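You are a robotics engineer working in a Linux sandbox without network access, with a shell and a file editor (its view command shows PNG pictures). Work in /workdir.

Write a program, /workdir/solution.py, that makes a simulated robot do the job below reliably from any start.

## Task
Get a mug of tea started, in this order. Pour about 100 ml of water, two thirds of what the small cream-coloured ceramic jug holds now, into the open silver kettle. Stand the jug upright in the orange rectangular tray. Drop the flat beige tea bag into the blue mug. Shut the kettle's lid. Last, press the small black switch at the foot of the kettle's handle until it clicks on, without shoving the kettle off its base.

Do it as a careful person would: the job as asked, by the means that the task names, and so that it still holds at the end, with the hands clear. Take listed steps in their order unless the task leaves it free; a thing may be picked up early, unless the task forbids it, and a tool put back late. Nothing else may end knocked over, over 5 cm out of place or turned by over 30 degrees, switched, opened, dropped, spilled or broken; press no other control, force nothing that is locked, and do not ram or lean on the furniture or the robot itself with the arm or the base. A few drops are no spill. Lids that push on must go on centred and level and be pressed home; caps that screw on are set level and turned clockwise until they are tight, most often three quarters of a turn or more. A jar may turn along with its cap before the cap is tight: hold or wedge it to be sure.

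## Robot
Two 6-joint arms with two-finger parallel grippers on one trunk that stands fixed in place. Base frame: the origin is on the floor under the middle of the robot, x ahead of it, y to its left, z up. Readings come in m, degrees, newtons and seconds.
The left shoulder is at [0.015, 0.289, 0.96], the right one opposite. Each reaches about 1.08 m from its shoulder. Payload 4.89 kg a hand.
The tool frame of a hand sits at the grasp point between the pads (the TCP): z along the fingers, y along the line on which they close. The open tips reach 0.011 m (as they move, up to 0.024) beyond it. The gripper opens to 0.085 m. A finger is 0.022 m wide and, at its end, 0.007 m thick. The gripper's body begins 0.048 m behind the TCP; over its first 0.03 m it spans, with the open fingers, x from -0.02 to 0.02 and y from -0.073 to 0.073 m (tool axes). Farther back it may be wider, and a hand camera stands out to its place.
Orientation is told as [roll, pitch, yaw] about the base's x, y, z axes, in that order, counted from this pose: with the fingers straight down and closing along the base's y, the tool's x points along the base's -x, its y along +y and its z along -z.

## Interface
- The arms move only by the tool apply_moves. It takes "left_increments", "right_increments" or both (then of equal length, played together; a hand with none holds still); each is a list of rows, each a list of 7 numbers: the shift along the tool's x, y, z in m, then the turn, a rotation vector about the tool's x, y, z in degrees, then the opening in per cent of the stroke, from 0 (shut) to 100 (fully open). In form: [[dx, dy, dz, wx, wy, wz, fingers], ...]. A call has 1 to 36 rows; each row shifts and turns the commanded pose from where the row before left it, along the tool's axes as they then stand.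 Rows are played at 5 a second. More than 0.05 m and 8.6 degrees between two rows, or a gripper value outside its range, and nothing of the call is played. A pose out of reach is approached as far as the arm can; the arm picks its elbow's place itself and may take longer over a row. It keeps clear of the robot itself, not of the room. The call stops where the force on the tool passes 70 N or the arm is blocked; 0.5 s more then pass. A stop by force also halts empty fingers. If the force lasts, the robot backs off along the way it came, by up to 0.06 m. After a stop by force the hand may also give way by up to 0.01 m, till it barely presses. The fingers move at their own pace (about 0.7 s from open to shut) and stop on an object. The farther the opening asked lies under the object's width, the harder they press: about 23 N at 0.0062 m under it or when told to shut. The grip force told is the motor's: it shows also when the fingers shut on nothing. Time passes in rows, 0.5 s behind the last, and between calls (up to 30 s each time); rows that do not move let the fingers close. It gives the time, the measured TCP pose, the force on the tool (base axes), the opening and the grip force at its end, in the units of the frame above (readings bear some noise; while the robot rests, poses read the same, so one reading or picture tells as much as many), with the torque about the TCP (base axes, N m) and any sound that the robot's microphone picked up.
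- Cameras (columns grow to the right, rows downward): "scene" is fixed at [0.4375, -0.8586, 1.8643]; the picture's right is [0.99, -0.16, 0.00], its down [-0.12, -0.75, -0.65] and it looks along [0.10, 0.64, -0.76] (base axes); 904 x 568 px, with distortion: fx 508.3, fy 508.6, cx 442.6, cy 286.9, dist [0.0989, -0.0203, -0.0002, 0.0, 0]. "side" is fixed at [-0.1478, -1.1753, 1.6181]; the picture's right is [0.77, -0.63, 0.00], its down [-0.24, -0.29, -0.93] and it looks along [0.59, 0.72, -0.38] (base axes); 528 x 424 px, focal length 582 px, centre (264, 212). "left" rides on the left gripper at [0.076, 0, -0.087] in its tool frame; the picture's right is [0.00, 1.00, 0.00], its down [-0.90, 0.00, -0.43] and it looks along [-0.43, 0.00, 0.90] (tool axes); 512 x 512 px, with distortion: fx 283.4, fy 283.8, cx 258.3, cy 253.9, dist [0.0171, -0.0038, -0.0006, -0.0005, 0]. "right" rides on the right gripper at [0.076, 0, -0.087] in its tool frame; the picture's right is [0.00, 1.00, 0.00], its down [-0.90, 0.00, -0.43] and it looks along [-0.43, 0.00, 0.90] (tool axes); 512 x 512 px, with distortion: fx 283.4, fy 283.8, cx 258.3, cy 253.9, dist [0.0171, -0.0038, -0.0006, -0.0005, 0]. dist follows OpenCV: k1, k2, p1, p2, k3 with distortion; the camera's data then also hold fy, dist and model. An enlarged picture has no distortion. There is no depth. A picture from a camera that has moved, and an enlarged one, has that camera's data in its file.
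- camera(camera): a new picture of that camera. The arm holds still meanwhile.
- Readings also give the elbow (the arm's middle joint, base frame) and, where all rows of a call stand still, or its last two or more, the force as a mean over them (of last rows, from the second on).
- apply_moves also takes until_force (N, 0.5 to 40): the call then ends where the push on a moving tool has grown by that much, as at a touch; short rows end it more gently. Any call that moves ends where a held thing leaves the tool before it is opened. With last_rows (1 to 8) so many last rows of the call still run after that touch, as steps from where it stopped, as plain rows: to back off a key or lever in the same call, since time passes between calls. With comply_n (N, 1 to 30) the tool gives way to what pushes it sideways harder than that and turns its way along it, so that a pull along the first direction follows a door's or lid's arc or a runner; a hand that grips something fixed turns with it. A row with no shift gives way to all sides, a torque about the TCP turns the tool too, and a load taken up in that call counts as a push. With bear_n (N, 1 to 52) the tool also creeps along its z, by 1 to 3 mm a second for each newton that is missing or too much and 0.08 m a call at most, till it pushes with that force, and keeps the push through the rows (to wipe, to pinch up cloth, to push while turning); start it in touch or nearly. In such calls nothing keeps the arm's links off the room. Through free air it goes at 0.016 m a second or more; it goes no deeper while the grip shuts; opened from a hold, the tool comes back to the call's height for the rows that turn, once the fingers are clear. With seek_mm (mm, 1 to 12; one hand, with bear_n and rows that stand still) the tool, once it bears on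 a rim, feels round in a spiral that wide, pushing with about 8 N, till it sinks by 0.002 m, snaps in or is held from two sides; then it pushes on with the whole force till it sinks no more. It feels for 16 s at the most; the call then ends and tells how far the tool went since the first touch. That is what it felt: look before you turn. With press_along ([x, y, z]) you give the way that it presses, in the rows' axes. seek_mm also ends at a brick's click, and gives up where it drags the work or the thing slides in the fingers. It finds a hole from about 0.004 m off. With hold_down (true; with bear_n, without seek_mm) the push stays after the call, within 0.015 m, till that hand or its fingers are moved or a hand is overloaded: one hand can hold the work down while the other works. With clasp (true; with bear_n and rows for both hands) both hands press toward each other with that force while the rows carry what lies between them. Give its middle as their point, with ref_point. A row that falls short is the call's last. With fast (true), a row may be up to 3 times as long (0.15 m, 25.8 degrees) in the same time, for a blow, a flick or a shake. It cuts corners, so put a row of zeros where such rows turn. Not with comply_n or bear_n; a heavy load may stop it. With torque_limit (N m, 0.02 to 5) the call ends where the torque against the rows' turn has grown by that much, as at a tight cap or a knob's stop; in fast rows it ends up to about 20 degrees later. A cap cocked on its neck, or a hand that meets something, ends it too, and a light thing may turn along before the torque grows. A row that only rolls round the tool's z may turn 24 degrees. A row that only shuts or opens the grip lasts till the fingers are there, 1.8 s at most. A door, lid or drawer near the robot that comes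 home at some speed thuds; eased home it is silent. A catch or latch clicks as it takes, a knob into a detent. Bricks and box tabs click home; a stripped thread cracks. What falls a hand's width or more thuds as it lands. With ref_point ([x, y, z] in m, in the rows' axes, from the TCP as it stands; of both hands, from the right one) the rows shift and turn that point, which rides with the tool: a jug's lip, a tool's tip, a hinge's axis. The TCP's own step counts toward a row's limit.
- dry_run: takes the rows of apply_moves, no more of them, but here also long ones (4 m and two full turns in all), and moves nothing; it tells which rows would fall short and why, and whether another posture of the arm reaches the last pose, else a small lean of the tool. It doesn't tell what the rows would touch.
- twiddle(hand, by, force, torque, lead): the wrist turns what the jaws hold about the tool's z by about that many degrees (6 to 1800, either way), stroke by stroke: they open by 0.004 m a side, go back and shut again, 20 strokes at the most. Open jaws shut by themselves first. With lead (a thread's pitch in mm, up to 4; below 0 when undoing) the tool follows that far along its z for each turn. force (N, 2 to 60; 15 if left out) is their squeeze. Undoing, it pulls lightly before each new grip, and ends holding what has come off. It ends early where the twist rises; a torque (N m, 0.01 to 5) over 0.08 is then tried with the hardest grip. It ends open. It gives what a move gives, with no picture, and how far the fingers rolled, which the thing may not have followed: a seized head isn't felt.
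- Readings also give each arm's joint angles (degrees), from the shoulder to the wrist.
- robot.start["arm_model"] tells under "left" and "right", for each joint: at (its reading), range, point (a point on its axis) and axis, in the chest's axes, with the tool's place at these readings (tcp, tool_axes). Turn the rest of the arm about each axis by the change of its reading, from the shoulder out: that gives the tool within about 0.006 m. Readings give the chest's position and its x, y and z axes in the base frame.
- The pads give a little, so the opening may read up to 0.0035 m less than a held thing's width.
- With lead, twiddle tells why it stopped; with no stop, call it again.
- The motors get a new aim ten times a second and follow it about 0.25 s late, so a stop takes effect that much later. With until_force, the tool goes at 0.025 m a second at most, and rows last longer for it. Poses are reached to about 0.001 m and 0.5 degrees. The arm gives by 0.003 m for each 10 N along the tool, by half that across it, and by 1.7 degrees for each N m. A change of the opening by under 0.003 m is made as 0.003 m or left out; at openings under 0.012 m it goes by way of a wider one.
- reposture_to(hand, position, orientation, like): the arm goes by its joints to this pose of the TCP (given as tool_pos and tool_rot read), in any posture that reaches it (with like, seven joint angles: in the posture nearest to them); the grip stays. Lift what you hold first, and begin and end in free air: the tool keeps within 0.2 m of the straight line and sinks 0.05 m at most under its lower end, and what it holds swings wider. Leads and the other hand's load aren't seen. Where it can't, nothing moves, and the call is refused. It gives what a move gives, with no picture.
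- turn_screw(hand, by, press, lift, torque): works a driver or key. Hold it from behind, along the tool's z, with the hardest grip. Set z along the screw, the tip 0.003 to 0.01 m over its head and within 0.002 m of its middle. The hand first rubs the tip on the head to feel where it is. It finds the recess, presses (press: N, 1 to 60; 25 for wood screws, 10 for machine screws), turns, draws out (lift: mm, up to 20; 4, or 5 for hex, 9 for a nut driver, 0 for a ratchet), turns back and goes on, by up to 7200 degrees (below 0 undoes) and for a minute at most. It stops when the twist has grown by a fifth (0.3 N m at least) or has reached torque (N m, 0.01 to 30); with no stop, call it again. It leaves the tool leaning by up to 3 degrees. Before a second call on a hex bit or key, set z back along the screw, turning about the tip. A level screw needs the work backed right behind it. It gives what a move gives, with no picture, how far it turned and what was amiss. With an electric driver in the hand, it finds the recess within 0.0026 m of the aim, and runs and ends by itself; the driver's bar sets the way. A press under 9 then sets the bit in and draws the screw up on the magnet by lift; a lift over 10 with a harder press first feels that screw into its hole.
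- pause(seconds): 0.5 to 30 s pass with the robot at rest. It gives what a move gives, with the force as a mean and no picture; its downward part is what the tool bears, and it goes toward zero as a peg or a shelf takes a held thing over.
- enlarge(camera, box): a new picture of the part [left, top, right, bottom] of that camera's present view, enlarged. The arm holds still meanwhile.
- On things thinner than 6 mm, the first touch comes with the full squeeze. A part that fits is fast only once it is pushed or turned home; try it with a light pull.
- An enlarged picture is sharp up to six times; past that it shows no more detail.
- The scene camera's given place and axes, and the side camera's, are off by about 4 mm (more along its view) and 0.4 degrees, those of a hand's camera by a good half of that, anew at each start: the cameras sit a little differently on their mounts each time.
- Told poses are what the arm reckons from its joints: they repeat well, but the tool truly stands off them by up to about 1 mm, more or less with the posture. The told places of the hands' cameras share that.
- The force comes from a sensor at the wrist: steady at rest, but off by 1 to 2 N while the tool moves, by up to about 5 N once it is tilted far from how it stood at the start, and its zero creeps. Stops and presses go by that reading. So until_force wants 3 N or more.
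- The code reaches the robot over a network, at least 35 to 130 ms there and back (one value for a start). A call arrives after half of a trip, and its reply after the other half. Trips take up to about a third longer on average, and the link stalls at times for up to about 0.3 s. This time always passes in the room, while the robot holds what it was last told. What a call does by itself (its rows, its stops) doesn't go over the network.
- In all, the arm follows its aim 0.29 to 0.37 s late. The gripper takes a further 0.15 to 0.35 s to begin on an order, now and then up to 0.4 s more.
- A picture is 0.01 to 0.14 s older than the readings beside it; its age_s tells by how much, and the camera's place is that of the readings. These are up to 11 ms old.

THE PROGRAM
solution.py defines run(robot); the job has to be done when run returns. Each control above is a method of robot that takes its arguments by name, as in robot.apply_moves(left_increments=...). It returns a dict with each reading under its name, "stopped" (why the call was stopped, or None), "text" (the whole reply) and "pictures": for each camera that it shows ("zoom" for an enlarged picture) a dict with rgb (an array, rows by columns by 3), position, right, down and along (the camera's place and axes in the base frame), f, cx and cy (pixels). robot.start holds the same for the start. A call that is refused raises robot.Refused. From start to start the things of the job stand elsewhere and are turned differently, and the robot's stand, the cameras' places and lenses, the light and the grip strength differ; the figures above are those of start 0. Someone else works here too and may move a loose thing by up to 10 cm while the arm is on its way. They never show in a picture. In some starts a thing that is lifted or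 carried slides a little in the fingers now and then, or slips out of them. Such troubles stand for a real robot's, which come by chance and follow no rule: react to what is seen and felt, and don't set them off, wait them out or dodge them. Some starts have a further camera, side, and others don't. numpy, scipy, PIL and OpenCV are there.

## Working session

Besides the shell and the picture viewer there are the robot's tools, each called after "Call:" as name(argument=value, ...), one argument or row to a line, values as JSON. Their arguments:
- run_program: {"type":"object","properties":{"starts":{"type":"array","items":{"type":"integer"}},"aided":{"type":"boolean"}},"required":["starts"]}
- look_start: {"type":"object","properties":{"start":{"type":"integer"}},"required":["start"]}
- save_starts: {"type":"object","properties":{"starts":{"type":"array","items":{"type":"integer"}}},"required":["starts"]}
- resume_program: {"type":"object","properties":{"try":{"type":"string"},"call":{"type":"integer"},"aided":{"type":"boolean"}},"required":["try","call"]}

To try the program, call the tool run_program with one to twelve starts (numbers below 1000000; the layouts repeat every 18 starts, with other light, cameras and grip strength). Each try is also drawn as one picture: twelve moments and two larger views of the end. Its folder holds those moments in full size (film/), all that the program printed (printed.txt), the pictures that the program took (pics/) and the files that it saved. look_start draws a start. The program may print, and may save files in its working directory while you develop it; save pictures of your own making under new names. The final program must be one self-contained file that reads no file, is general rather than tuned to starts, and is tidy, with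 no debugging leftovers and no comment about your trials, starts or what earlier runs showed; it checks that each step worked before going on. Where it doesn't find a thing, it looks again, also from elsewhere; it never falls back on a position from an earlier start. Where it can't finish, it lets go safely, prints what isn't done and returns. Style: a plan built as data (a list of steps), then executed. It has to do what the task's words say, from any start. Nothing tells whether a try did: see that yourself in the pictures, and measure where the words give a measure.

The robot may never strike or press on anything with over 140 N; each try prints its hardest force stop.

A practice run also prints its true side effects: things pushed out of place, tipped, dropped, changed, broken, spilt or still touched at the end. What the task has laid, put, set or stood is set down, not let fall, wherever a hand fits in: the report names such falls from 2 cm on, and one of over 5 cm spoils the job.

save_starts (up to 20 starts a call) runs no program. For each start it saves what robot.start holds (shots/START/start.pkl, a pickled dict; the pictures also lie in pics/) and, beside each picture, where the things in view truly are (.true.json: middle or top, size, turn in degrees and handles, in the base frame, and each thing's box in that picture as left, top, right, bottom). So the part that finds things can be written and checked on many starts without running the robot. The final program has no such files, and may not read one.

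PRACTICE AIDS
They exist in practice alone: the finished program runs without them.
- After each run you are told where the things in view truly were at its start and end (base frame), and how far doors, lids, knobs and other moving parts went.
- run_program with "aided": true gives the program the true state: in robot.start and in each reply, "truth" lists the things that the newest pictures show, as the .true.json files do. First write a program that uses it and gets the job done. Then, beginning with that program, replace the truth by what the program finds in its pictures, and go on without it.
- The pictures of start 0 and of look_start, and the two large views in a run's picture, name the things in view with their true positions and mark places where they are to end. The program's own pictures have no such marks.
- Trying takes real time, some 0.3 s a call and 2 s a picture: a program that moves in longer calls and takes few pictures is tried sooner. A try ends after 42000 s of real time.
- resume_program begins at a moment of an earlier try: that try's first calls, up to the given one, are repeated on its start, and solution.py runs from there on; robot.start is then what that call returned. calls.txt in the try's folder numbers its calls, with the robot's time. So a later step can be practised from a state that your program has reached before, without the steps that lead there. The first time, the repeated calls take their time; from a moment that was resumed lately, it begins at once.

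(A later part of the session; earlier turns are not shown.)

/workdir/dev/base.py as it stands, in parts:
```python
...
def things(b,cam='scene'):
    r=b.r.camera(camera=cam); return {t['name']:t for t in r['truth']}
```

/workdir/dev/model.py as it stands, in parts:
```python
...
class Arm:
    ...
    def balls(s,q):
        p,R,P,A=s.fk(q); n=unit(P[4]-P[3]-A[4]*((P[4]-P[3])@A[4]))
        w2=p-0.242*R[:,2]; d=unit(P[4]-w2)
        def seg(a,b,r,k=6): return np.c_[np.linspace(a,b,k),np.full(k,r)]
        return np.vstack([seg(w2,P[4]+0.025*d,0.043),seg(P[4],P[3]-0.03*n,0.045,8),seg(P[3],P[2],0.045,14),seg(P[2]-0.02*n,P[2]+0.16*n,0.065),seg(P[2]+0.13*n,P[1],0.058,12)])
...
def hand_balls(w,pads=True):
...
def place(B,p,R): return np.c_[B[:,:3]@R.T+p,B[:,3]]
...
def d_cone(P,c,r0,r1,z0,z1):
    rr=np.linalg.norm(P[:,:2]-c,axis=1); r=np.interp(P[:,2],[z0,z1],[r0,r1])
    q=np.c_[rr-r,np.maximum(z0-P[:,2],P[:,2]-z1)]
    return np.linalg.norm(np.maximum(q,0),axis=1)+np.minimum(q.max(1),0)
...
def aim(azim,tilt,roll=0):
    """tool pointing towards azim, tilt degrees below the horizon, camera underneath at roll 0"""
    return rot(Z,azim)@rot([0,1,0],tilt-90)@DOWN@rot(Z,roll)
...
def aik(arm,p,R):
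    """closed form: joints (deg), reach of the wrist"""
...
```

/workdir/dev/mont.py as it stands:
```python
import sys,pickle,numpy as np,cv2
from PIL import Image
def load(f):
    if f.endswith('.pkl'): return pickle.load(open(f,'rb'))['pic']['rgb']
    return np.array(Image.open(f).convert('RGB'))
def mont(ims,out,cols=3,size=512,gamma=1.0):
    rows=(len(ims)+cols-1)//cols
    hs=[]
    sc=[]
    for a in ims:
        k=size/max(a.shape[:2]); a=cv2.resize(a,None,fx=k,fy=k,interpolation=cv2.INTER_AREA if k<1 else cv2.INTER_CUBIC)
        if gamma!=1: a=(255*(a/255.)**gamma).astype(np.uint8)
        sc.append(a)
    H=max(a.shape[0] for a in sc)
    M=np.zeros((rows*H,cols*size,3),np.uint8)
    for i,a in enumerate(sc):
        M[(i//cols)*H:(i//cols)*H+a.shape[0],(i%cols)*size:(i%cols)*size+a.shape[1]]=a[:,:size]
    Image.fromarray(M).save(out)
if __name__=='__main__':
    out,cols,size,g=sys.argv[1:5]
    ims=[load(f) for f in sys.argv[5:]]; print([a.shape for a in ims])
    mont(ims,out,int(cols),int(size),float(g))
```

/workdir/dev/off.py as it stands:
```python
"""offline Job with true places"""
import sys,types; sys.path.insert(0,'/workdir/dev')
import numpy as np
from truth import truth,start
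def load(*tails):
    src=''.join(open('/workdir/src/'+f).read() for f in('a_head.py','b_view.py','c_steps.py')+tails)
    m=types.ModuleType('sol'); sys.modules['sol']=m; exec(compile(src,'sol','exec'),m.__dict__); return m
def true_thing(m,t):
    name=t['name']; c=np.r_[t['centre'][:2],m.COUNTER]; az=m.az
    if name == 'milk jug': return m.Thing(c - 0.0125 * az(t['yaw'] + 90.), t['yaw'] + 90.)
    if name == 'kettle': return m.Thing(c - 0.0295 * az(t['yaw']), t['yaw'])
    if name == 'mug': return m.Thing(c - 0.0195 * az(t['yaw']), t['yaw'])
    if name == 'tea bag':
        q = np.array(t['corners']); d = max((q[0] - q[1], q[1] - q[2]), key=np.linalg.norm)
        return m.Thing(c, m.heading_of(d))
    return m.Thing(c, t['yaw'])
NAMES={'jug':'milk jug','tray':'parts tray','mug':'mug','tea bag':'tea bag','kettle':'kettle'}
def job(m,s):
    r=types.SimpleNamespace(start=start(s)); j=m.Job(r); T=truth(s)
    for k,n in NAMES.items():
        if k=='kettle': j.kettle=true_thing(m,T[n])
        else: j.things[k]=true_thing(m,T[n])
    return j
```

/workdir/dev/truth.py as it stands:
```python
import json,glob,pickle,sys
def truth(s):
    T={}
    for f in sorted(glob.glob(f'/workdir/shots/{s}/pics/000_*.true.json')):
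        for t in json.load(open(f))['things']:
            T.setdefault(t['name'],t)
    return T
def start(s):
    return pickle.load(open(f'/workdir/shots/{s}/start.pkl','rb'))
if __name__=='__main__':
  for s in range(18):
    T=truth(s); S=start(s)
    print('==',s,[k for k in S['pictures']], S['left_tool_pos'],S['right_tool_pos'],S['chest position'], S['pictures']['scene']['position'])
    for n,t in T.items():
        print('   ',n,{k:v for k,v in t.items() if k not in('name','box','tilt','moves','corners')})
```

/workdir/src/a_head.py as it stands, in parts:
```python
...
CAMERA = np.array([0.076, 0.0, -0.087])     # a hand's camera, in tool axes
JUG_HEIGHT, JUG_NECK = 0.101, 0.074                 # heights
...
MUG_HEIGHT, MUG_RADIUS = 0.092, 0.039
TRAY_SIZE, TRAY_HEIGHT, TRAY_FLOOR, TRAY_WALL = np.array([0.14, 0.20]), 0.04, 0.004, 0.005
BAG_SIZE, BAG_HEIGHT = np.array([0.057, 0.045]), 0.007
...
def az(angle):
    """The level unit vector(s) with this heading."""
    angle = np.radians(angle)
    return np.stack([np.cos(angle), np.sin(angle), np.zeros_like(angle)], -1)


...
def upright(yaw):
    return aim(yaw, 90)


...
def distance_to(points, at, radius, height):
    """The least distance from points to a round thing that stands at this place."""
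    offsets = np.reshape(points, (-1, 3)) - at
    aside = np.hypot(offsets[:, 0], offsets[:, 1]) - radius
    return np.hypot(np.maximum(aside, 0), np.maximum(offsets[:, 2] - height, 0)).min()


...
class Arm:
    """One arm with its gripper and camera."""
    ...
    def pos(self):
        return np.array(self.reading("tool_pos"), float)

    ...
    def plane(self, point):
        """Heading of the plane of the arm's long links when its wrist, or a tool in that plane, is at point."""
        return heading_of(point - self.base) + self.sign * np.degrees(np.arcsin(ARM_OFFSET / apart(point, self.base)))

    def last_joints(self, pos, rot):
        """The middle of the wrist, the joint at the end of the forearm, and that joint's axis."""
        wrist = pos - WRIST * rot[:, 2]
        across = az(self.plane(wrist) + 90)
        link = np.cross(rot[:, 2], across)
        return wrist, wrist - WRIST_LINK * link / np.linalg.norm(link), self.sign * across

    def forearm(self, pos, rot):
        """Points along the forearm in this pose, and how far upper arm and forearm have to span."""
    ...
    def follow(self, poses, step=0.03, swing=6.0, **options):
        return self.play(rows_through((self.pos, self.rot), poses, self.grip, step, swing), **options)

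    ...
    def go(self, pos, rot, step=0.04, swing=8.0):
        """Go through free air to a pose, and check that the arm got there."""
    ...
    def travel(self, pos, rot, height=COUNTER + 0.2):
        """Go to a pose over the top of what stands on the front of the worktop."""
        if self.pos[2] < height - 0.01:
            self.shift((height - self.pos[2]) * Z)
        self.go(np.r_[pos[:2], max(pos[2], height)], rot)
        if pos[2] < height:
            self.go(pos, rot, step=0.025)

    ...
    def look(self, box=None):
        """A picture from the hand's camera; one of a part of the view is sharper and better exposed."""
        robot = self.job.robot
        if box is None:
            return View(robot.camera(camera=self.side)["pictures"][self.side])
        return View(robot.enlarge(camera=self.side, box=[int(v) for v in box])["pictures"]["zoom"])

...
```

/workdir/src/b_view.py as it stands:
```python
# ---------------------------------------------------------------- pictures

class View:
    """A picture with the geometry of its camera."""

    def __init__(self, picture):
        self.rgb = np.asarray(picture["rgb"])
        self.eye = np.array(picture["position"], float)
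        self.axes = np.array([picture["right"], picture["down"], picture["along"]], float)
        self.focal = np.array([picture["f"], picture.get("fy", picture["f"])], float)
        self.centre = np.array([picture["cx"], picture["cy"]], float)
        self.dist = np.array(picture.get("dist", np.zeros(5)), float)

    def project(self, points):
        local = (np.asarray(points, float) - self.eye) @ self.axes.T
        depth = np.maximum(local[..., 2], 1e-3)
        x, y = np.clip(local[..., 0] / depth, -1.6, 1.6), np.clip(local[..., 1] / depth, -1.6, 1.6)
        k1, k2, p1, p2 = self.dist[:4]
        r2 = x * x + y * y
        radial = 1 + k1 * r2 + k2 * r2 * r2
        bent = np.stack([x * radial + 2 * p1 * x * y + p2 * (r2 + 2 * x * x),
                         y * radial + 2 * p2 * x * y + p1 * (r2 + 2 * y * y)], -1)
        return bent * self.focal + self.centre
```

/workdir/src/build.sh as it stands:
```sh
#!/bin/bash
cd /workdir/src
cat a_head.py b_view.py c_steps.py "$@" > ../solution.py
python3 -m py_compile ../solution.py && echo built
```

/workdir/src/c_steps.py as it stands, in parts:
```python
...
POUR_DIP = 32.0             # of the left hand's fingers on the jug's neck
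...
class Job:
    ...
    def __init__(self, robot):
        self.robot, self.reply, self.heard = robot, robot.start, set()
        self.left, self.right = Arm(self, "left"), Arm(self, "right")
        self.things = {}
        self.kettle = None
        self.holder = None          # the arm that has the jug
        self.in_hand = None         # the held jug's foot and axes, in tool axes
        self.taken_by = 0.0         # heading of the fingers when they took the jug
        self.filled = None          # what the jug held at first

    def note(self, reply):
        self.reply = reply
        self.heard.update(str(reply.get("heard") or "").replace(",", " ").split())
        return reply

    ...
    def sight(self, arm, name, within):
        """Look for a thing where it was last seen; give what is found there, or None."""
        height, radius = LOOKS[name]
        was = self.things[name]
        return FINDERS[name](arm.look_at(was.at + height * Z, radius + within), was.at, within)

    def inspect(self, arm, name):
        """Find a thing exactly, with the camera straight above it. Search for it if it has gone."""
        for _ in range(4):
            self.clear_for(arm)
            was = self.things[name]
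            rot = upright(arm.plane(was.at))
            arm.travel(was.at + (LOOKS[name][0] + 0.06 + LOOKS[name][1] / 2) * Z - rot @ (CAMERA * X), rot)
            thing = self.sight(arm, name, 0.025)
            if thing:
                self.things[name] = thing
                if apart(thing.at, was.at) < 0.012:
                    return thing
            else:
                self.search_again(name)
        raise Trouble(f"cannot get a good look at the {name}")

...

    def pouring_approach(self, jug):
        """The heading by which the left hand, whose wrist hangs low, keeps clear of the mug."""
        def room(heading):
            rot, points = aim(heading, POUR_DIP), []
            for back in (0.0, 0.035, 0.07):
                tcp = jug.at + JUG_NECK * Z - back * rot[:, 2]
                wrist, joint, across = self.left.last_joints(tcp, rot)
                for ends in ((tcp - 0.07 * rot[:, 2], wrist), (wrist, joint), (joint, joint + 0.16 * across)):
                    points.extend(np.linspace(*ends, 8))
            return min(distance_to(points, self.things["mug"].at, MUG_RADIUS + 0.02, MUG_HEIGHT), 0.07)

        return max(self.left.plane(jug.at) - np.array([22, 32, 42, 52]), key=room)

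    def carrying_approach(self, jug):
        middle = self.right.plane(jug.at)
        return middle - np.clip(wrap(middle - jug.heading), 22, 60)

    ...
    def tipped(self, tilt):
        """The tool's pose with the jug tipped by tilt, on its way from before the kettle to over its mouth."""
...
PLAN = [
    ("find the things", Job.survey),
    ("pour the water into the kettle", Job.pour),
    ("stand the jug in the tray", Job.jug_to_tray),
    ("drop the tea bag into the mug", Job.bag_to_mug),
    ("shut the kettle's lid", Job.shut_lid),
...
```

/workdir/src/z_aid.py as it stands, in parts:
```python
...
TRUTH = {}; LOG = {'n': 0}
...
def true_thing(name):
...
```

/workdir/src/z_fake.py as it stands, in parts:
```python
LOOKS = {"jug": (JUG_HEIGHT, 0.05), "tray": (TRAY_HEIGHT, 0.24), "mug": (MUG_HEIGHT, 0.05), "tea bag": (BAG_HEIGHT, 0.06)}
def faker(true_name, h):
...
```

View /workdir/view/a.png

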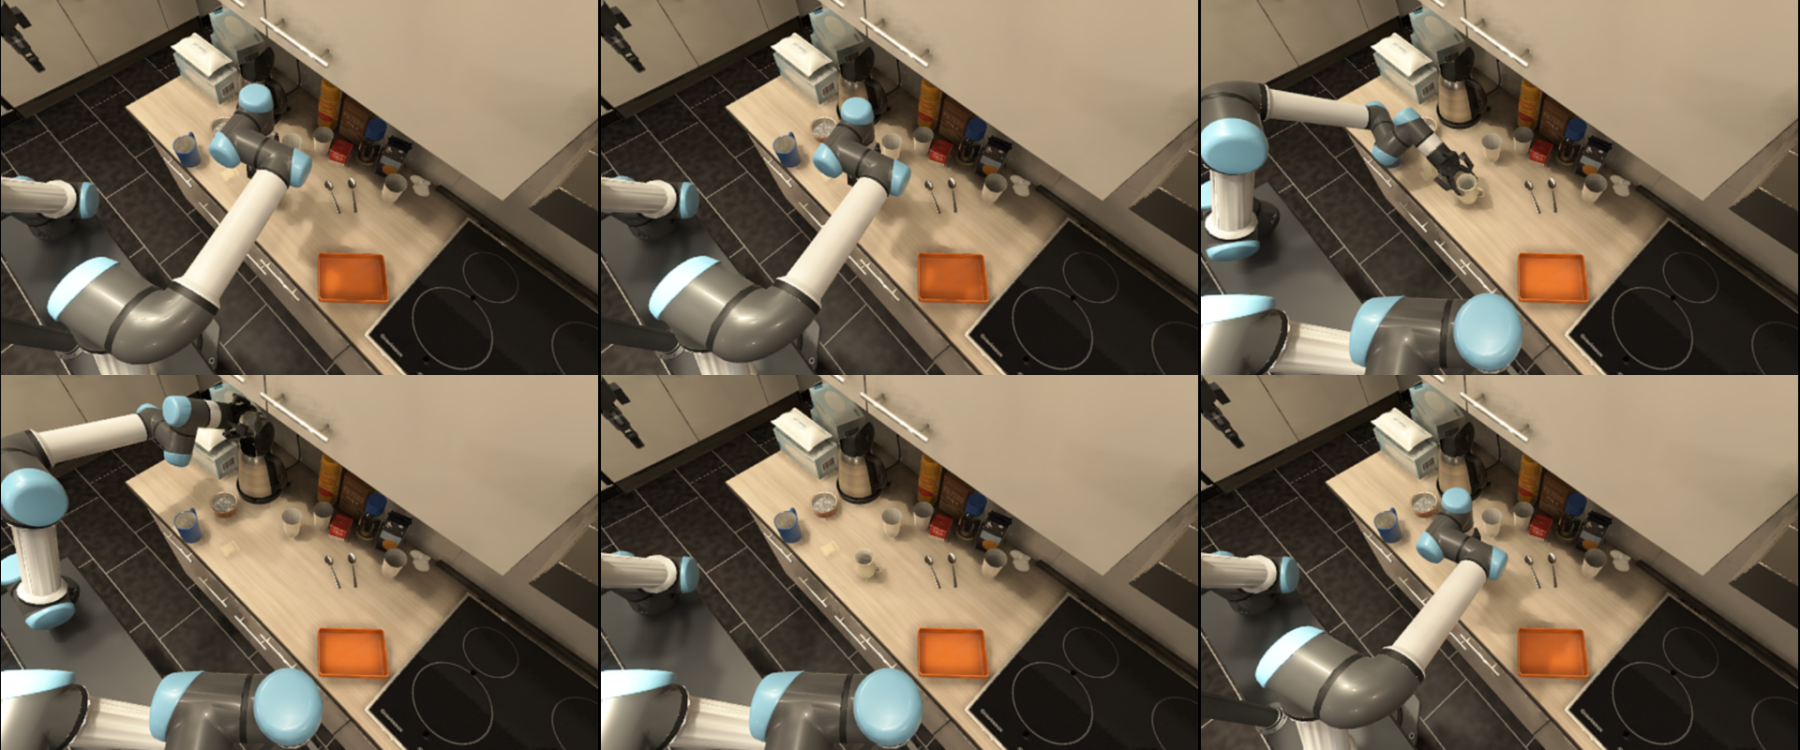

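```bash
cd /workdir/dev; cat > t24.py <<'E'
from off import *
import model as M
m=load(); np.set_printoptions(precision=3,suppress=True,linewidth=200)
def cyl(a,b,r):
    d=(b-a)/np.linalg.norm(b-a); u=np.cross(d,[0.3,0.2,1]); u/=np.linalg.norm(u); v=np.cross(d,u); t=np.linspace(0,6.28,24)[:,None]
    return np.vstack([p+k*r*(np.cos(t)*u+np.sin(t)*v) for p in np.linspace(a,b,12) for k in(0.5,1)])
def room(j,at,heading,dip,mug):
    rot=m.aim(heading,dip,180); out=[]
    for back in(0.005,0.035,0.065):
        tcp=at+m.JUG_NECK*m.Z-back*rot[:,2]; w,jo,ac=j.left.last_joints(tcp,rot); d=(jo-w)/0.1
        P=np.vstack([cyl(tcp-0.1*rot[:,2],w-0.055*rot[:,2],0.04),cyl(w,jo+0.058*d,0.04),cyl(jo,jo+0.19*ac,0.042)])
        out.append((M.d_cone(P,mug[:2],0.04,0.04,0.92,1.012).min(),P[:,2].min()))
    return min(o[0] for o in out),min(o[1] for o in out),M.aik(M.LA,tcp,rot)[0][5]
if __name__=='__main__':
  for s in(8,9,6):
    j=job(m,s); at=j.things['jug'].at; mug=j.things['mug'].at
    for dip in(32,35,38):
        print(s,dip,'|'.join('%d: %.3f %.3f j6 %d'%(k,*room(j,at,j.left.plane(at)-k,dip,mug)) for k in(14,18,22,32,42,52)))
E
python3 t24.py
```

```text
8 32 14: -0.012 0.971 j6 168|18: -0.011 0.972 j6 164|22: -0.010 0.974 j6 161|32: -0.005 0.979 j6 150|42: 0.004 0.989 j6 137|52: 0.018 1.008 j6 122
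8 35 14: 0.001 0.985 j6 167|18: 0.002 0.986 j6 163|22: 0.004 0.988 j6 160|32: 0.009 0.994 j6 149|42: 0.018 1.004 j6 136|52: 0.032 1.022 j6 121
8 38 14: 0.015 0.999 j6 167|18: 0.016 1.000 j6 163|22: 0.018 1.002 j6 159|32: 0.023 1.008 j6 148|42: 0.032 1.019 j6 135|52: 0.046 1.027 j6 120
9 32 14: 0.050 0.971 j6 168|18: 0.038 0.972 j6 165|22: 0.026 0.973 j6 161|32: 0.011 0.979 j6 151|42: 0.005 0.988 j6 138|52: 0.019 1.006 j6 123
9 35 14: 0.058 0.985 j6 167|18: 0.046 0.986 j6 164|22: 0.036 0.988 j6 160|32: 0.022 0.993 j6 149|42: 0.020 1.004 j6 137|52: 0.034 1.022 j6 122
9 38 14: 0.067 0.999 j6 167|18: 0.057 1.000 j6 163|22: 0.050 1.002 j6 159|32: 0.035 1.008 j6 148|42: 0.036 1.019 j6 136|52: 0.049 1.027 j6 121
6 32 14: 0.102 0.972 j6 166|18: 0.095 0.973 j6 161|22: 0.089 0.975 j6 157|32: 0.071 0.982 j6 143|42: 0.056 0.996 j6 127|52: 0.044 1.016 j6 109
6 35 14: 0.104 0.985 j6 165|18: 0.098 0.987 j6 160|22: 0.092 0.989 j6 156|32: 0.076 0.997 j6 142|42: 0.062 1.012 j6 127|52: 0.052 1.022 j6 110
6 38 14: 0.106 0.999 j6 164|18: 0.101 1.001 j6 160|22: 0.095 1.003 j6 155|32: 0.081 1.011 j6 142|42: 0.069 1.026 j6 127|52: 0.060 1.027 j6 110
```

```bash
cd /workdir/dev; cat > t25.py <<'E'
from t24 import *
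HO=M.hand_balls(0.085)
def mine(j,at,heading,mug):
    rot, points = m.aim(heading, 32), []
    for back in (0.0, 0.035, 0.07):
        tcp = at + m.JUG_NECK * m.Z - back * rot[:, 2]
        wrist, joint, across = j.left.last_joints(tcp, rot)
        cap = joint + 0.55 * (joint - wrist)
        for ends in ((tcp - 0.07 * rot[:, 2], wrist), (wrist, cap), (cap, joint + 0.16 * across)):
            points.extend(np.linspace(*ends, 8))
    return m.distance_to(points, mug, 0.039, 0.092)-0.045
for s in(8,9,6,12,13,5,1):
    j=job(m,s); at=j.things['jug'].at; mug=j.things['mug'].at; out=[]
    for k in(22,32,42,52,62,72,82):
        h=j.left.plane(at)-k; R=m.aim(h,32,180); e=9
        for back in(0.005,0.065):
            p=at+m.JUG_NECK*m.Z-back*R[:,2]; q,L=M.aik(M.LA,p,R)
            e=min(e,min(M.env(np.vstack([M.place(HO,p,R),M.LA.balls(q)[:28]]),j.kettle.at,skip=('table',)).values()))
        out.append('%d: %3d %3d e%3d'%(k,1000*room(j,at,h,32,mug)[0],1000*mine(j,at,h,mug),1000*e))
    print(s,' | '.join(out))
E
python3 t25.py
```

```text
8 22: -10 -27 e102 | 32:  -5 -28 e 91 | 42:   3 -23 e 82 | 52:  17  -8 e 76 | 62:  34  20 e 69 | 72:  71  58 e 55 | 82: 111 100 e 43
9 22:  26  29 e 93 | 32:  11  15 e 89 | 42:   4  11 e 78 | 52:  19  21 e 68 | 62:  45  45 e 60 | 72:  82  81 e 54 | 82: 126 124 e 20
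6 22:  88  84 e159 | 32:  71  67 e151 | 42:  55  51 e144 | 52:  44  40 e136 | 62:  38  34 e116 | 72:  39  34 e102 | 82:  45  40 e 96
12 22:  81  80 e 93 | 32:  53  57 e 84 | 42:  36  42 e 74 | 52:  32  39 e 65 | 62:  46  51 e 58 | 72:  75  79 e 52 | 82: 112 115 e 25
13 22:  69  71 e 38 | 32:  45  49 e 31 | 42:  27  33 e 30 | 52:  25  28 e 30 | 62:  42  38 e 30 | 72:  69  63 e 22 | 82:  95  91 e  5
5 22:  91  89 e 88 | 32:  65  68 e 77 | 42:  54  61 e 72 | 52:  64  72 e 76 | 62:  88  95 e 77 | 72: 124 131 e 67 | 82: 166 172 e 46
1 22: 108 107 e 96 | 32:  81  82 e 91 | 42:  61  63 e 79 | 52:  49  54 e 69 | 62:  52  58 e 62 | 72:  73  78 e 55 | 82: 103 107 e 46
```

```bash
cd /workdir/src; python3 - <<'E'
a=open('a_head.py').read(); c=open('c_steps.py').read()
i=c.index('    def pouring_approach'); j=c.index('    def carrying_approach')
c=c[:i]+'''    def pouring_approach(self, jug):
        """The heading by which the left hand, whose wrist hangs low, keeps clear of the mug."""
        def room(heading):
            rot, points = aim(heading, POUR_DIP), []
            for back in (0.0, 0.035, 0.07):
                tcp = jug.at + JUG_NECK * Z - back * rot[:, 2]
                wrist, joint, across = self.left.last_joints(tcp, rot)
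                corners = [tcp - 0.07 * rot[:, 2], wrist, joint + 0.55 * (joint - wrist), joint + 0.16 * across]
                points.extend(np.linspace(corners[:-1], corners[1:], 8))
            return min(distance_to(points, self.things["mug"].at, MUG_RADIUS, MUG_HEIGHT), 0.07)

        return max(self.left.plane(jug.at) - np.arange(22, 73, 10), key=room)

'''+c[j:]
c=c.replace('''            rot = upright(arm.plane(was.at))
            arm.travel(was.at + (LOOKS[name][0] + 0.06 + LOOKS[name][1] / 2) * Z - rot @ (CAMERA * X), rot)
''','''            height, radius, dip, distance = LOOKS[name]
            rot = aim(arm.plane(was.at), dip)
            arm.travel(was.at + height * Z - rot @ (CAMERA + distance * SIGHT), rot)
''').replace("height, radius = LOOKS[name]\n        was","height, radius = LOOKS[name][:2]\n        was").replace("with the camera straight above it","with the camera above it")
a=a.replace('''in tool axes

JUG''','''in tool axes
SIGHT = np.array([-0.146, 0.0, 0.989])      # a line of its sight that passes well clear of the fingers

JUG''')
a=a.replace('''        self.go(np.r_[pos[:2], max(pos[2], height)], rot)
        if pos[2] < height:
''','''        over = np.r_[pos[:2], max(pos[2], height)]
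        self.go(over - 1.3 * max(self.forearm(over, rot)[1] - 0.8, 0) * az(self.plane(pos)), rot)
        if np.linalg.norm(self.pos - pos) > 0.004:
''')
open('a_head.py','w').write(a); open('c_steps.py','w').write(c)
f=open('z_fake.py').read()
f=f.replace('''LOOKS = {"jug": (JUG_HEIGHT, 0.05), "tray": (TRAY_HEIGHT, 0.24), "mug": (MUG_HEIGHT, 0.05), "tea bag": (BAG_HEIGHT, 0.06)}''',
'''LOOKS = {"jug": (JUG_HEIGHT, 0.05, 84, 0.17), "tray": (TRAY_HEIGHT, 0.12, 66, 0.3), "mug": (MUG_HEIGHT, 0.05, 84, 0.17), "tea bag": (BAG_HEIGHT, 0.05, 84, 0.19)}''')
open('z_fake.py','w').write(f)
E
./build.sh z_aid.py z_fake.py; cd ..; python3 dev/mont.py view/a.png 4 480 1 runs/010_start{217,206,205,207}/*press_switch*.pkl runs/010_start{217,206,205,207}/*shut_lid*.pkl
```

```text
built
[(512, 512, 3), (512, 512, 3), (512, 512, 3), (512, 512, 3), (512, 512, 3), (512, 512, 3), (512, 512, 3), (512, 512, 3), (512, 512, 3), (512, 512, 3), (512, 512, 3), (512, 512, 3)]
```

View /workdir/view/a.png

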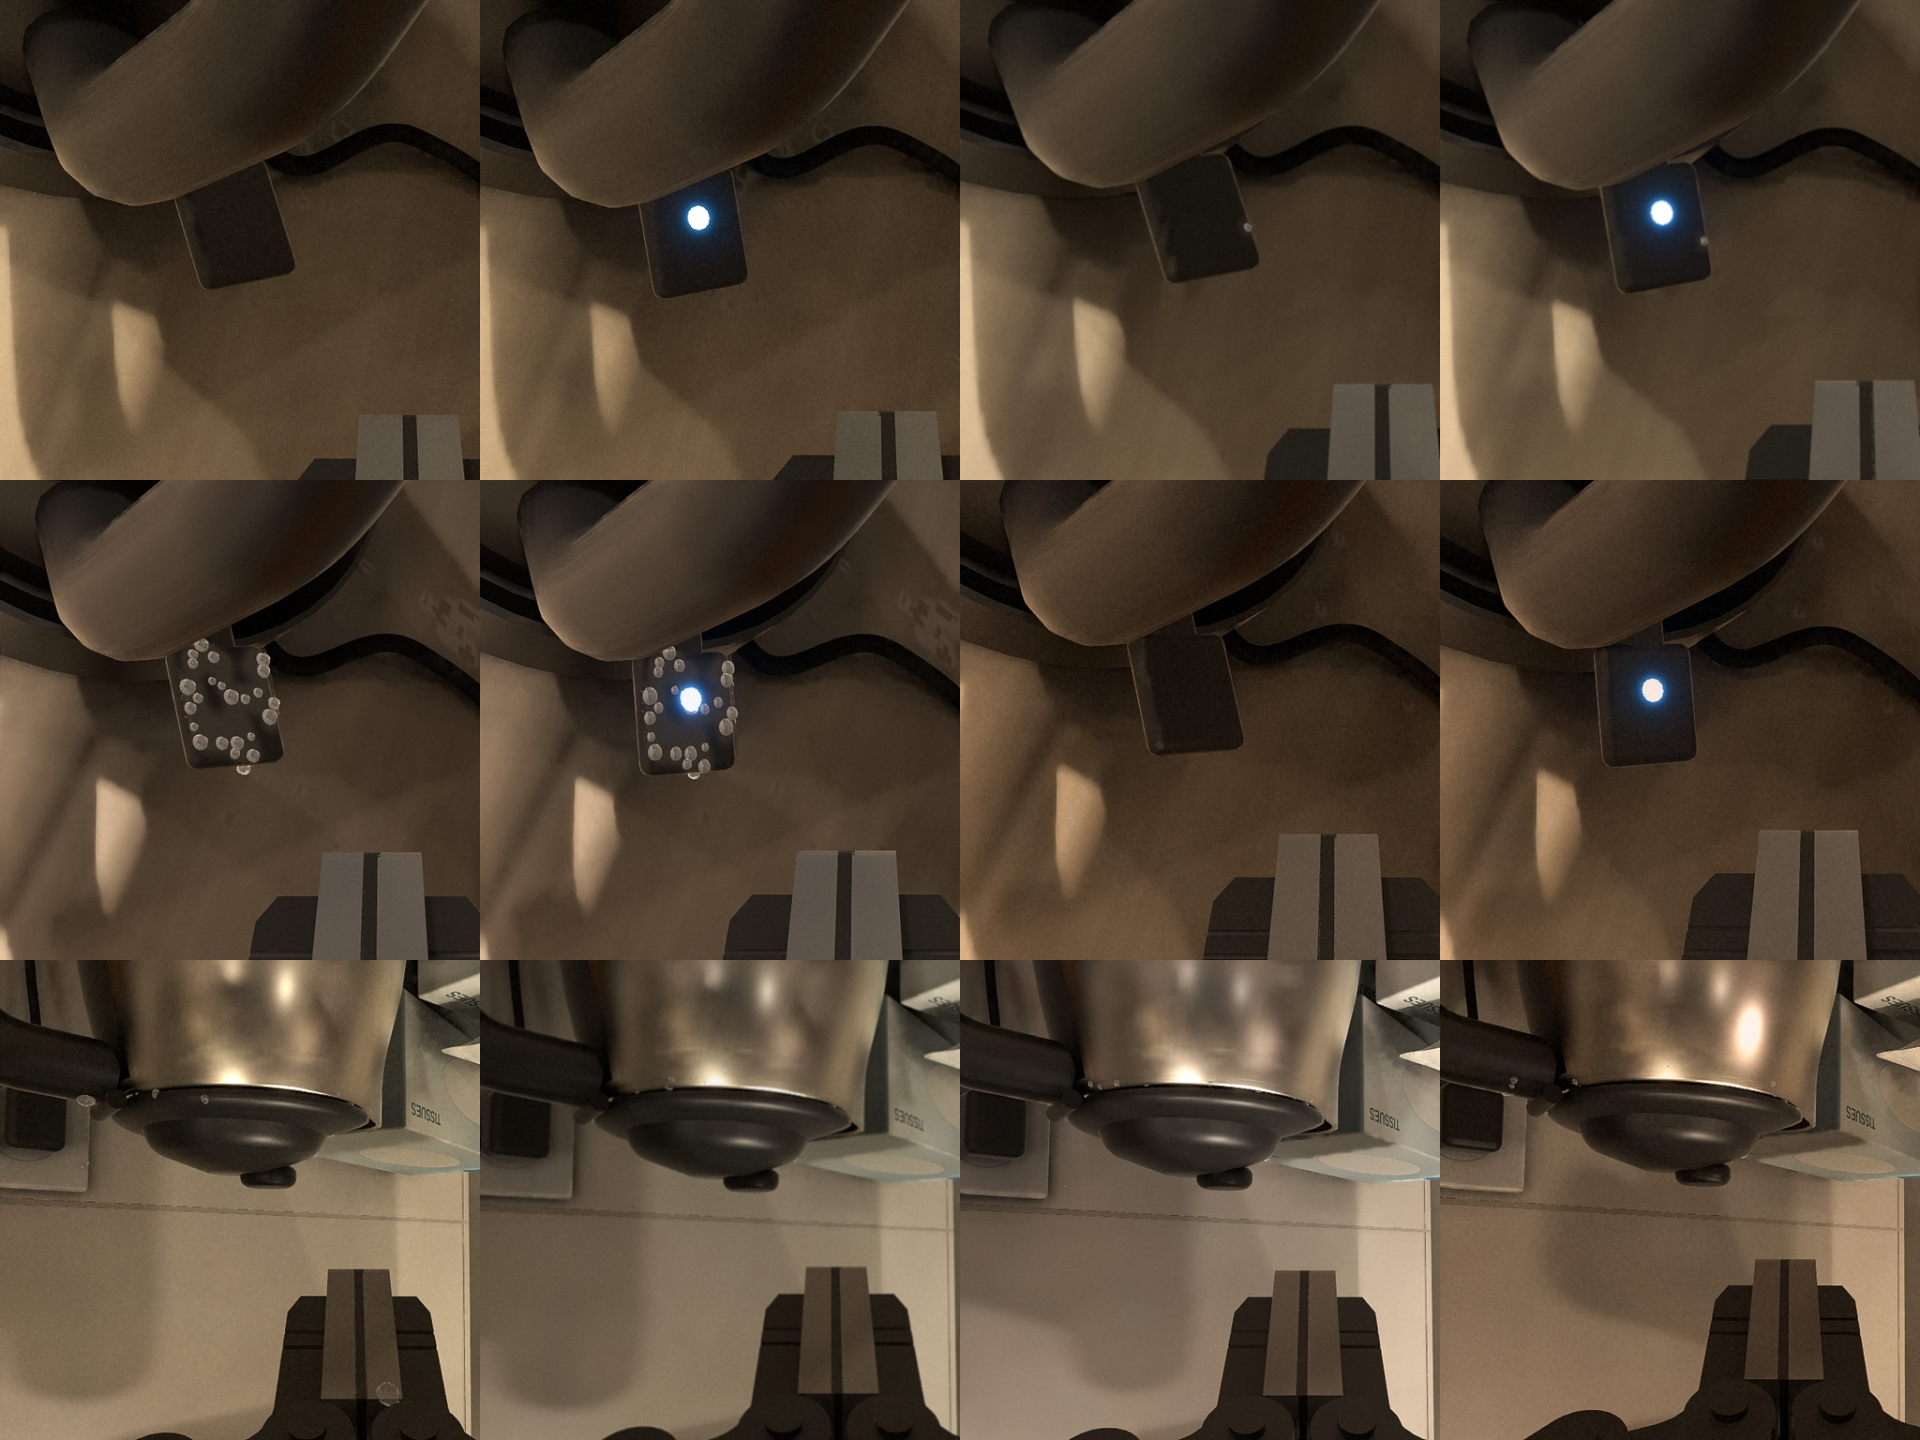

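```bash
cd /workdir; sed -n 20,60p runs/010_start205/calls.txt | tr '\n' ';'; ls runs/010_start205/*.pkl | head -20; cat dev/x4.py | head -60
```

```text
20 33.6 s apply_moves;21 38.4 s apply_moves;22 39.9 s apply_moves;23 40.0 s enlarge;24 41.7 s apply_moves;25 43.7 s apply_moves;26 45.2 s apply_moves;27 45.3 s enlarge;28 47.8 s apply_moves;29 52.4 s apply_moves;30 54.9 s pause;31 55.0 s enlarge;32 58.9 s apply_moves;33 66.1 s apply_moves;34 69.6 s pause;35 74.4 s apply_moves;36 75.3 s apply_moves;37 77.9 s pause;38 77.9 s enlarge;39 82.5 s apply_moves;40 85.2 s apply_moves;41 85.3 s enlarge;42 86.6 s apply_moves;43 90.0 s apply_moves;44 92.0 s apply_moves;45 93.7 s apply_moves;46 95.1 s apply_moves;47 99.8 s apply_moves;48 102.9 s apply_moves;49 103.0 s enlarge;50 105.3 s apply_moves;51 106.2 s apply_moves;52 106.3 s enlarge;53 107.2 s apply_moves;54 112.0 s apply_moves;55 113.6 s apply_moves;56 113.7 s enlarge;57 115.4 s apply_moves;58 118.0 s apply_moves;59 119.4 s apply_moves;60 119.4 s enlarge;runs/010_start205/000_search_rz.pkl
runs/010_start205/001_search_rz.pkl
runs/010_start205/002_search_lz.pkl
runs/010_start205/003_locate_kettle_lz.pkl
runs/010_start205/004_locate_kettle_lz.pkl
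runs/010_start205/005_locate_kettle_lz.pkl
runs/010_start205/006_inspect-jug_rz.pkl
runs/010_start205/007_confirm-jug_lz.pkl
runs/010_start205/008_check_hold_lz.pkl
runs/010_start205/009_check_hold_lz.pkl
runs/010_start205/010_check_hold_lz.pkl
runs/010_start205/011_check_hold_lz.pkl
runs/010_start205/012_inspect-tray_rz.pkl
runs/010_start205/013_inspect-jug_rz.pkl
runs/010_start205/014_confirm-jug_rz.pkl
runs/010_start205/015_check_hold_rz.pkl
runs/010_start205/016_jug_to_tray_r.pkl
runs/010_start205/017_check_hold_rz.pkl
runs/010_start205/018_check_hold_rz.pkl
runs/010_start205/019_inspect-jug_rz.pkl
def pour_pose(K,pd,beta,tau,th,back,h):
    Rj=rot(az(pd+90),th)@rot(Z,pd+beta)
    lip=np.r_[K[:2],1.118+h]-back*az(pd)+0.003*az(102)
    o=lip-Rj@(0.033*az(-beta)+0.101*Z); Rg=aim(0,tau)
    return o+Rj@(np.array([0,0,0.073])-0.005*Rg[:,2]),Rj@Rg
def run(robot):
    b=Bot(robot)
    T={t['name']:t for t in robot.start['truth']}
    j=T['milk jug']; hd=j['yaw']+90; J=np.array(j['centre'])-0.0125*az(hd); J[2]=0.92
    K=np.array(T['kettle']['centre'])-0.0295*az(-78)
    b.go('right',[0.42,-0.45,1.3])
    R=aim(-40,45); G=J+0.073*Z-0.005*R[:,2]
    follow(b,'left',[(G-0.1*R[:,2]+0.05*Z,R),(G-0.1*R[:,2],R)],step=0.04,turn=8); b.pic('left','pre')
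    follow(b,'left',[(G,R)],step=0.02,tail=3); b.pic('left','around')
    follow(b,'left',[(G,R)],grip=0,tail=6); b.pic('left','gripped')
    sd=robot.start['pictures']['side']; u,v=project(sd,G); b.pic('side','grip_side',[int(u-70),int(v-60),int(u+70),int(v+52)])
    print(things(b)['milk jug'])
    follow(b,'left',[(G+0.02*Z,R)],step=0.01,tail=10); print(things(b)['milk jug'])
    wait=pour_pose(K,235,85,45,0,0.0,0.06); wait=(wait[0]+[-0.17,0,0],wait[1])
    follow(b,'left',[(G+0.12*Z,R),wait],step=0.025,tail=10); print(things(b)['milk jug'])
    for i in range(3): print(robot.pause(seconds=3)['left_mean force'])
    p,Rr=cam_pose(np.r_[K[:2],1.27]+0.3*az(235),np.r_[K[:2],1.16]); b.go('right',p,Rr)
    P=lambda th:pour_pose(K,235,85,45,th,np.interp(th,[25,40,52,65],[0.07,0.04,0.024,0.022]),np.interp(th,[25,40,52,65,88],[0.095,0.078,0.062,0.052,0.048]))
    follow(b,'left',[P(25),P(32),P(40)],step=0.02,turn=4); b.pic('right','p40',[176,156,336,316])
    for th in(48,54,60,65,70,75):
        follow(b,'left',[P(th)],turn=1.5); b.pic('right',f'p{th}',[176,156,336,316]); r=robot.pause(seconds=3); print(th,r['left_mean force'],r['text'][-150:].replace('\n',';') if th==60 else '')
    print(things(b))
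    follow(b,'left',[P(65),P(52),P(40),P(25),wait],step=0.02,turn=4,tail=10); print(things(b)['milk jug'])
    for i in range(3): print(robot.pause(seconds=3)['left_mean force'])
```

```bash
cd /workdir/src; cat > z_res.py <<'E'
def cam_pose(eye,target):
    a=(target-eye)/np.linalg.norm(target-eye); r=-np.cross(a,Z); r/=np.linalg.norm(r); d=np.cross(a,r)
    C=np.array([[0,1,0],[-0.903,0,-0.4295],[-0.4295,0,0.903]]).T
    R=np.array([r,d,a]).T@C.T
    return eye-R@CAMERA,R
def watch(job):
    d=pickle.load(open('/workdir/runs/010_start205/009_check_hold_lz.pkl','rb'))
    TRUTH.update(d['truth']); job.kettle=true_thing('kettle'); job.holder=job.left; job.in_hand=d['held']; job.left.grip=0
    K=job.kettle.at
    job.right.go(*cam_pose(K+0.33*Z+0.27*az(222),K+0.225*Z))
    job.left.follow([job.tipped(t) for t in np.linspace(4,48,12)],step=0.018,swing=4)
    ts=np.linspace(48,73.5,33)
    for i in range(1,33,4):
        job.left.follow([job.tipped(t) for t in ts[i:i+4]]); job.right.look([186,176,326,316])
    job.note(job.robot.pause(seconds=3)); job.right.look([186,176,326,316])
    ts=np.linspace(73.5,0,20)
    job.left.follow([job.tipped(t) for t in ts[:4]]); job.right.look([186,176,326,316])
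    job.left.follow([job.tipped(t) for t in ts[4:]]); job.right.look([186,176,326,316]); job.right.look()
_arm=Arm.__init__
def arm_init(self,job,side):
    st=job.robot.start
    if side not in st['pictures']: st['pictures']=dict(st['pictures'],**job.robot.r.camera(camera=side)['pictures'])
    _arm(self,job,side)
Arm.__init__=arm_init
PLAN[:]=[('watch',watch)]
E
./build.sh z_aid.py z_fake.py z_res.py
```

```text
built
```

Call:
resume_program(
  try="010_start205",
  call=31,
  aided=true,
)

```text
start 205: the program ran to its end; ended at 87 s after 27 calls; force stops 0; side effects: milk jug is still touched; picture: runs/011_start205/film.png
truly, at the start (base frame, m): milk jug middle [0.577, -0.073, 0.971], turned -125.0 degrees; kettle middle [0.881, 0.149, 1.031], turned -78.0 degrees; parts tray middle [0.613, -0.34, 0.94], turned 149.0 degrees; tea bag middle [0.6, 0.03, 0.924]; mug middle [0.624, 0.436, 0.966], turned -144.0 degrees; kettle lid middle [0.886, 0.13, 1.177], turned to 82.0 degrees (shut 0.0, open 82.0); kettle switch middle [0.94, 0.088, 0.958], turned to -0.0 degrees (shut 0.0, open 14.0)
truly, at the end (base frame, m): milk jug middle [0.779, 0.234, 1.168], turned -126.0 degrees; kettle middle [0.881, 0.149, 1.031], turned -78.0 degrees; parts tray middle [0.613, -0.34, 0.94], turned 149.0 degrees; tea bag middle [0.6, 0.03, 0.924]; mug middle [0.624, 0.436, 0.966], turned -144.0 degrees; kettle lid middle [0.886, 0.131, 1.177], turned to 81.9 degrees (shut 0.0, open 82.0); kettle switch middle [0.94, 0.088, 0.958], turned to -0.0 degrees (shut 0.0, open 14.0); wipes pack middle [0.832, 0.455, 1.054], turned -88.0 degrees; sugar dish middle [0.705, 0.188, 0.939], turned -90.0 degrees; kettle base middle [0.875, 0.178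, 0.931], turned -78.0 degrees; lid middle [1.025, -0.053, 1.203], turned -80.0 degrees; tissue box middle [0.832, 0.445, 0.972], turned -87.0 degrees; plastic cup middle [0.815, -0.072, 0.968], turned -90.0 degrees; tissue box middle [0.992, 0.425, 1.062], turned -104.0 degrees; kettle base plug middle [1.08, 0.16, 1.1], turned -90.0 degrees; juice bottle middle [1.025, -0.053, 1.064], turned -80.0 degrees
truly, parts that move: kettle lid turns from 0 (shut) to 82 (open) degrees: 82 at the start, 81.9 to 82 on the way, 81.9 at the end; kettle switch turns from 0 (shut) to 14 (open) degrees: -0 at the start, -0 to -0 on the way, -0 at the end; cutlery drawer slides from 0 (shut) to 420 (open) mm: 0 at the start, 0 to 0 on the way, 0 at the end; utensil drawer slides from 0 (shut) to 420 (open) mm: 0 at the start, 0 to 0 on the way, 0 at the end
```

```bash
cd /workdir; python3 dev/mont.py view/a.png 4 480 1 runs/011_start205/*watch*.pkl
```

```text
[(512, 512, 3), (512, 512, 3), (512, 512, 3), (512, 512, 3), (512, 512, 3), (512, 512, 3), (512, 512, 3), (512, 512, 3), (512, 512, 3), (512, 512, 3), (512, 512, 3), (512, 512, 3)]
```

View /workdir/view/a.png

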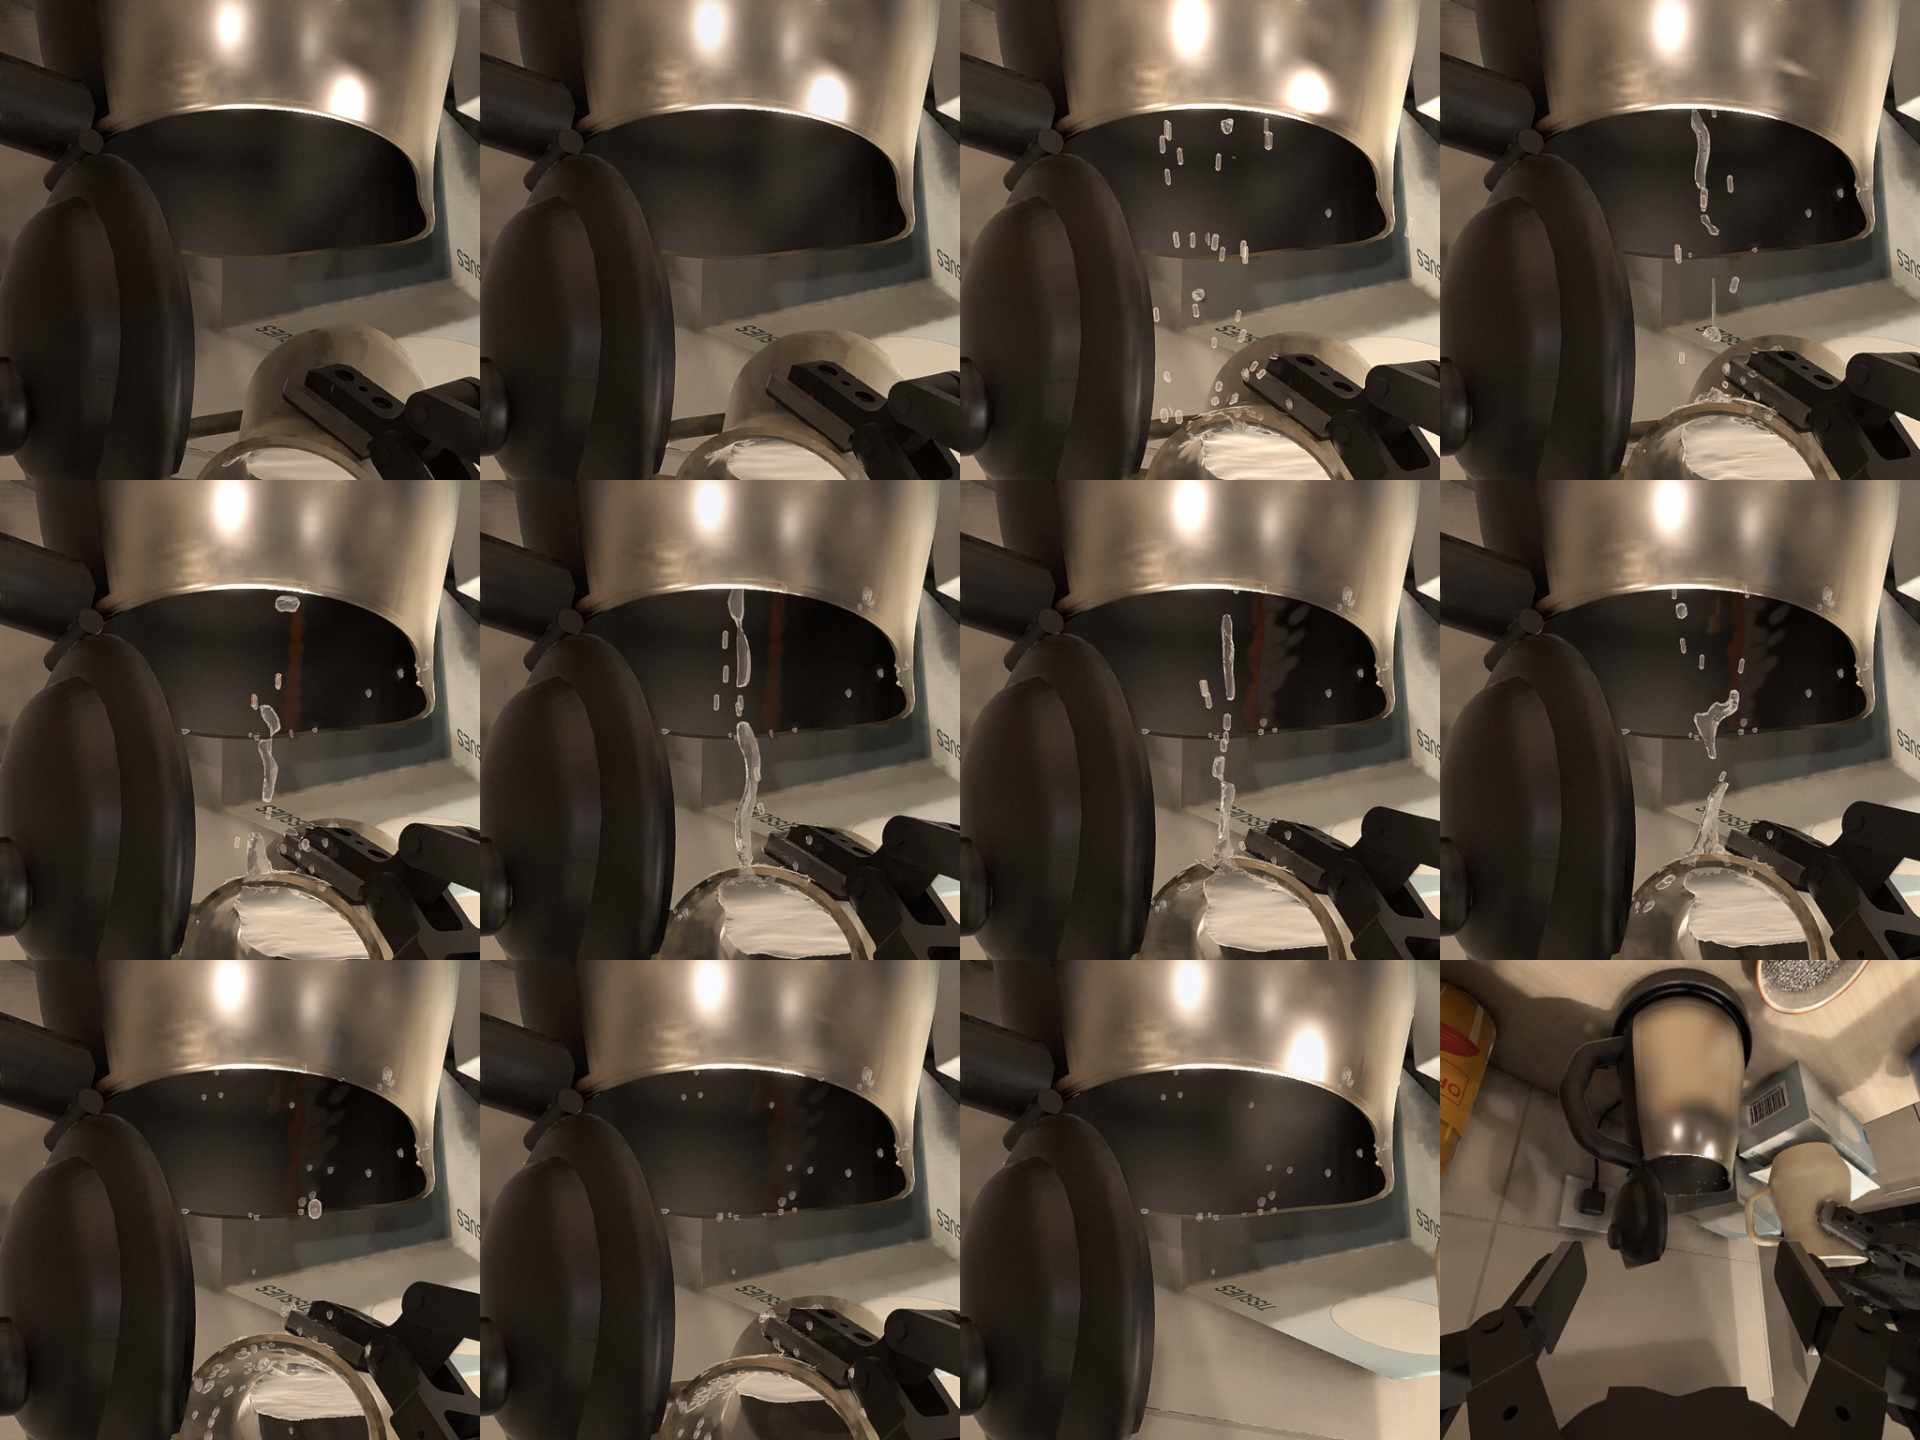

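```bash
cd /workdir; python3 dev/mont.py view/a.png 4 480 0.7 runs/010_start{217,206,205,207}/*locate_kettle_r*.pkl runs/009_start109/*locate_kettle_r*.pkl runs/011_start205/film/1[01]*
```

```text
[(512, 512, 3), (512, 512, 3), (512, 512, 3), (512, 512, 3), (512, 512, 3), (512, 512, 3), (512, 512, 3), (512, 512, 3), (512, 512, 3), (512, 512, 3), (400, 640, 3), (400, 640, 3)]
```

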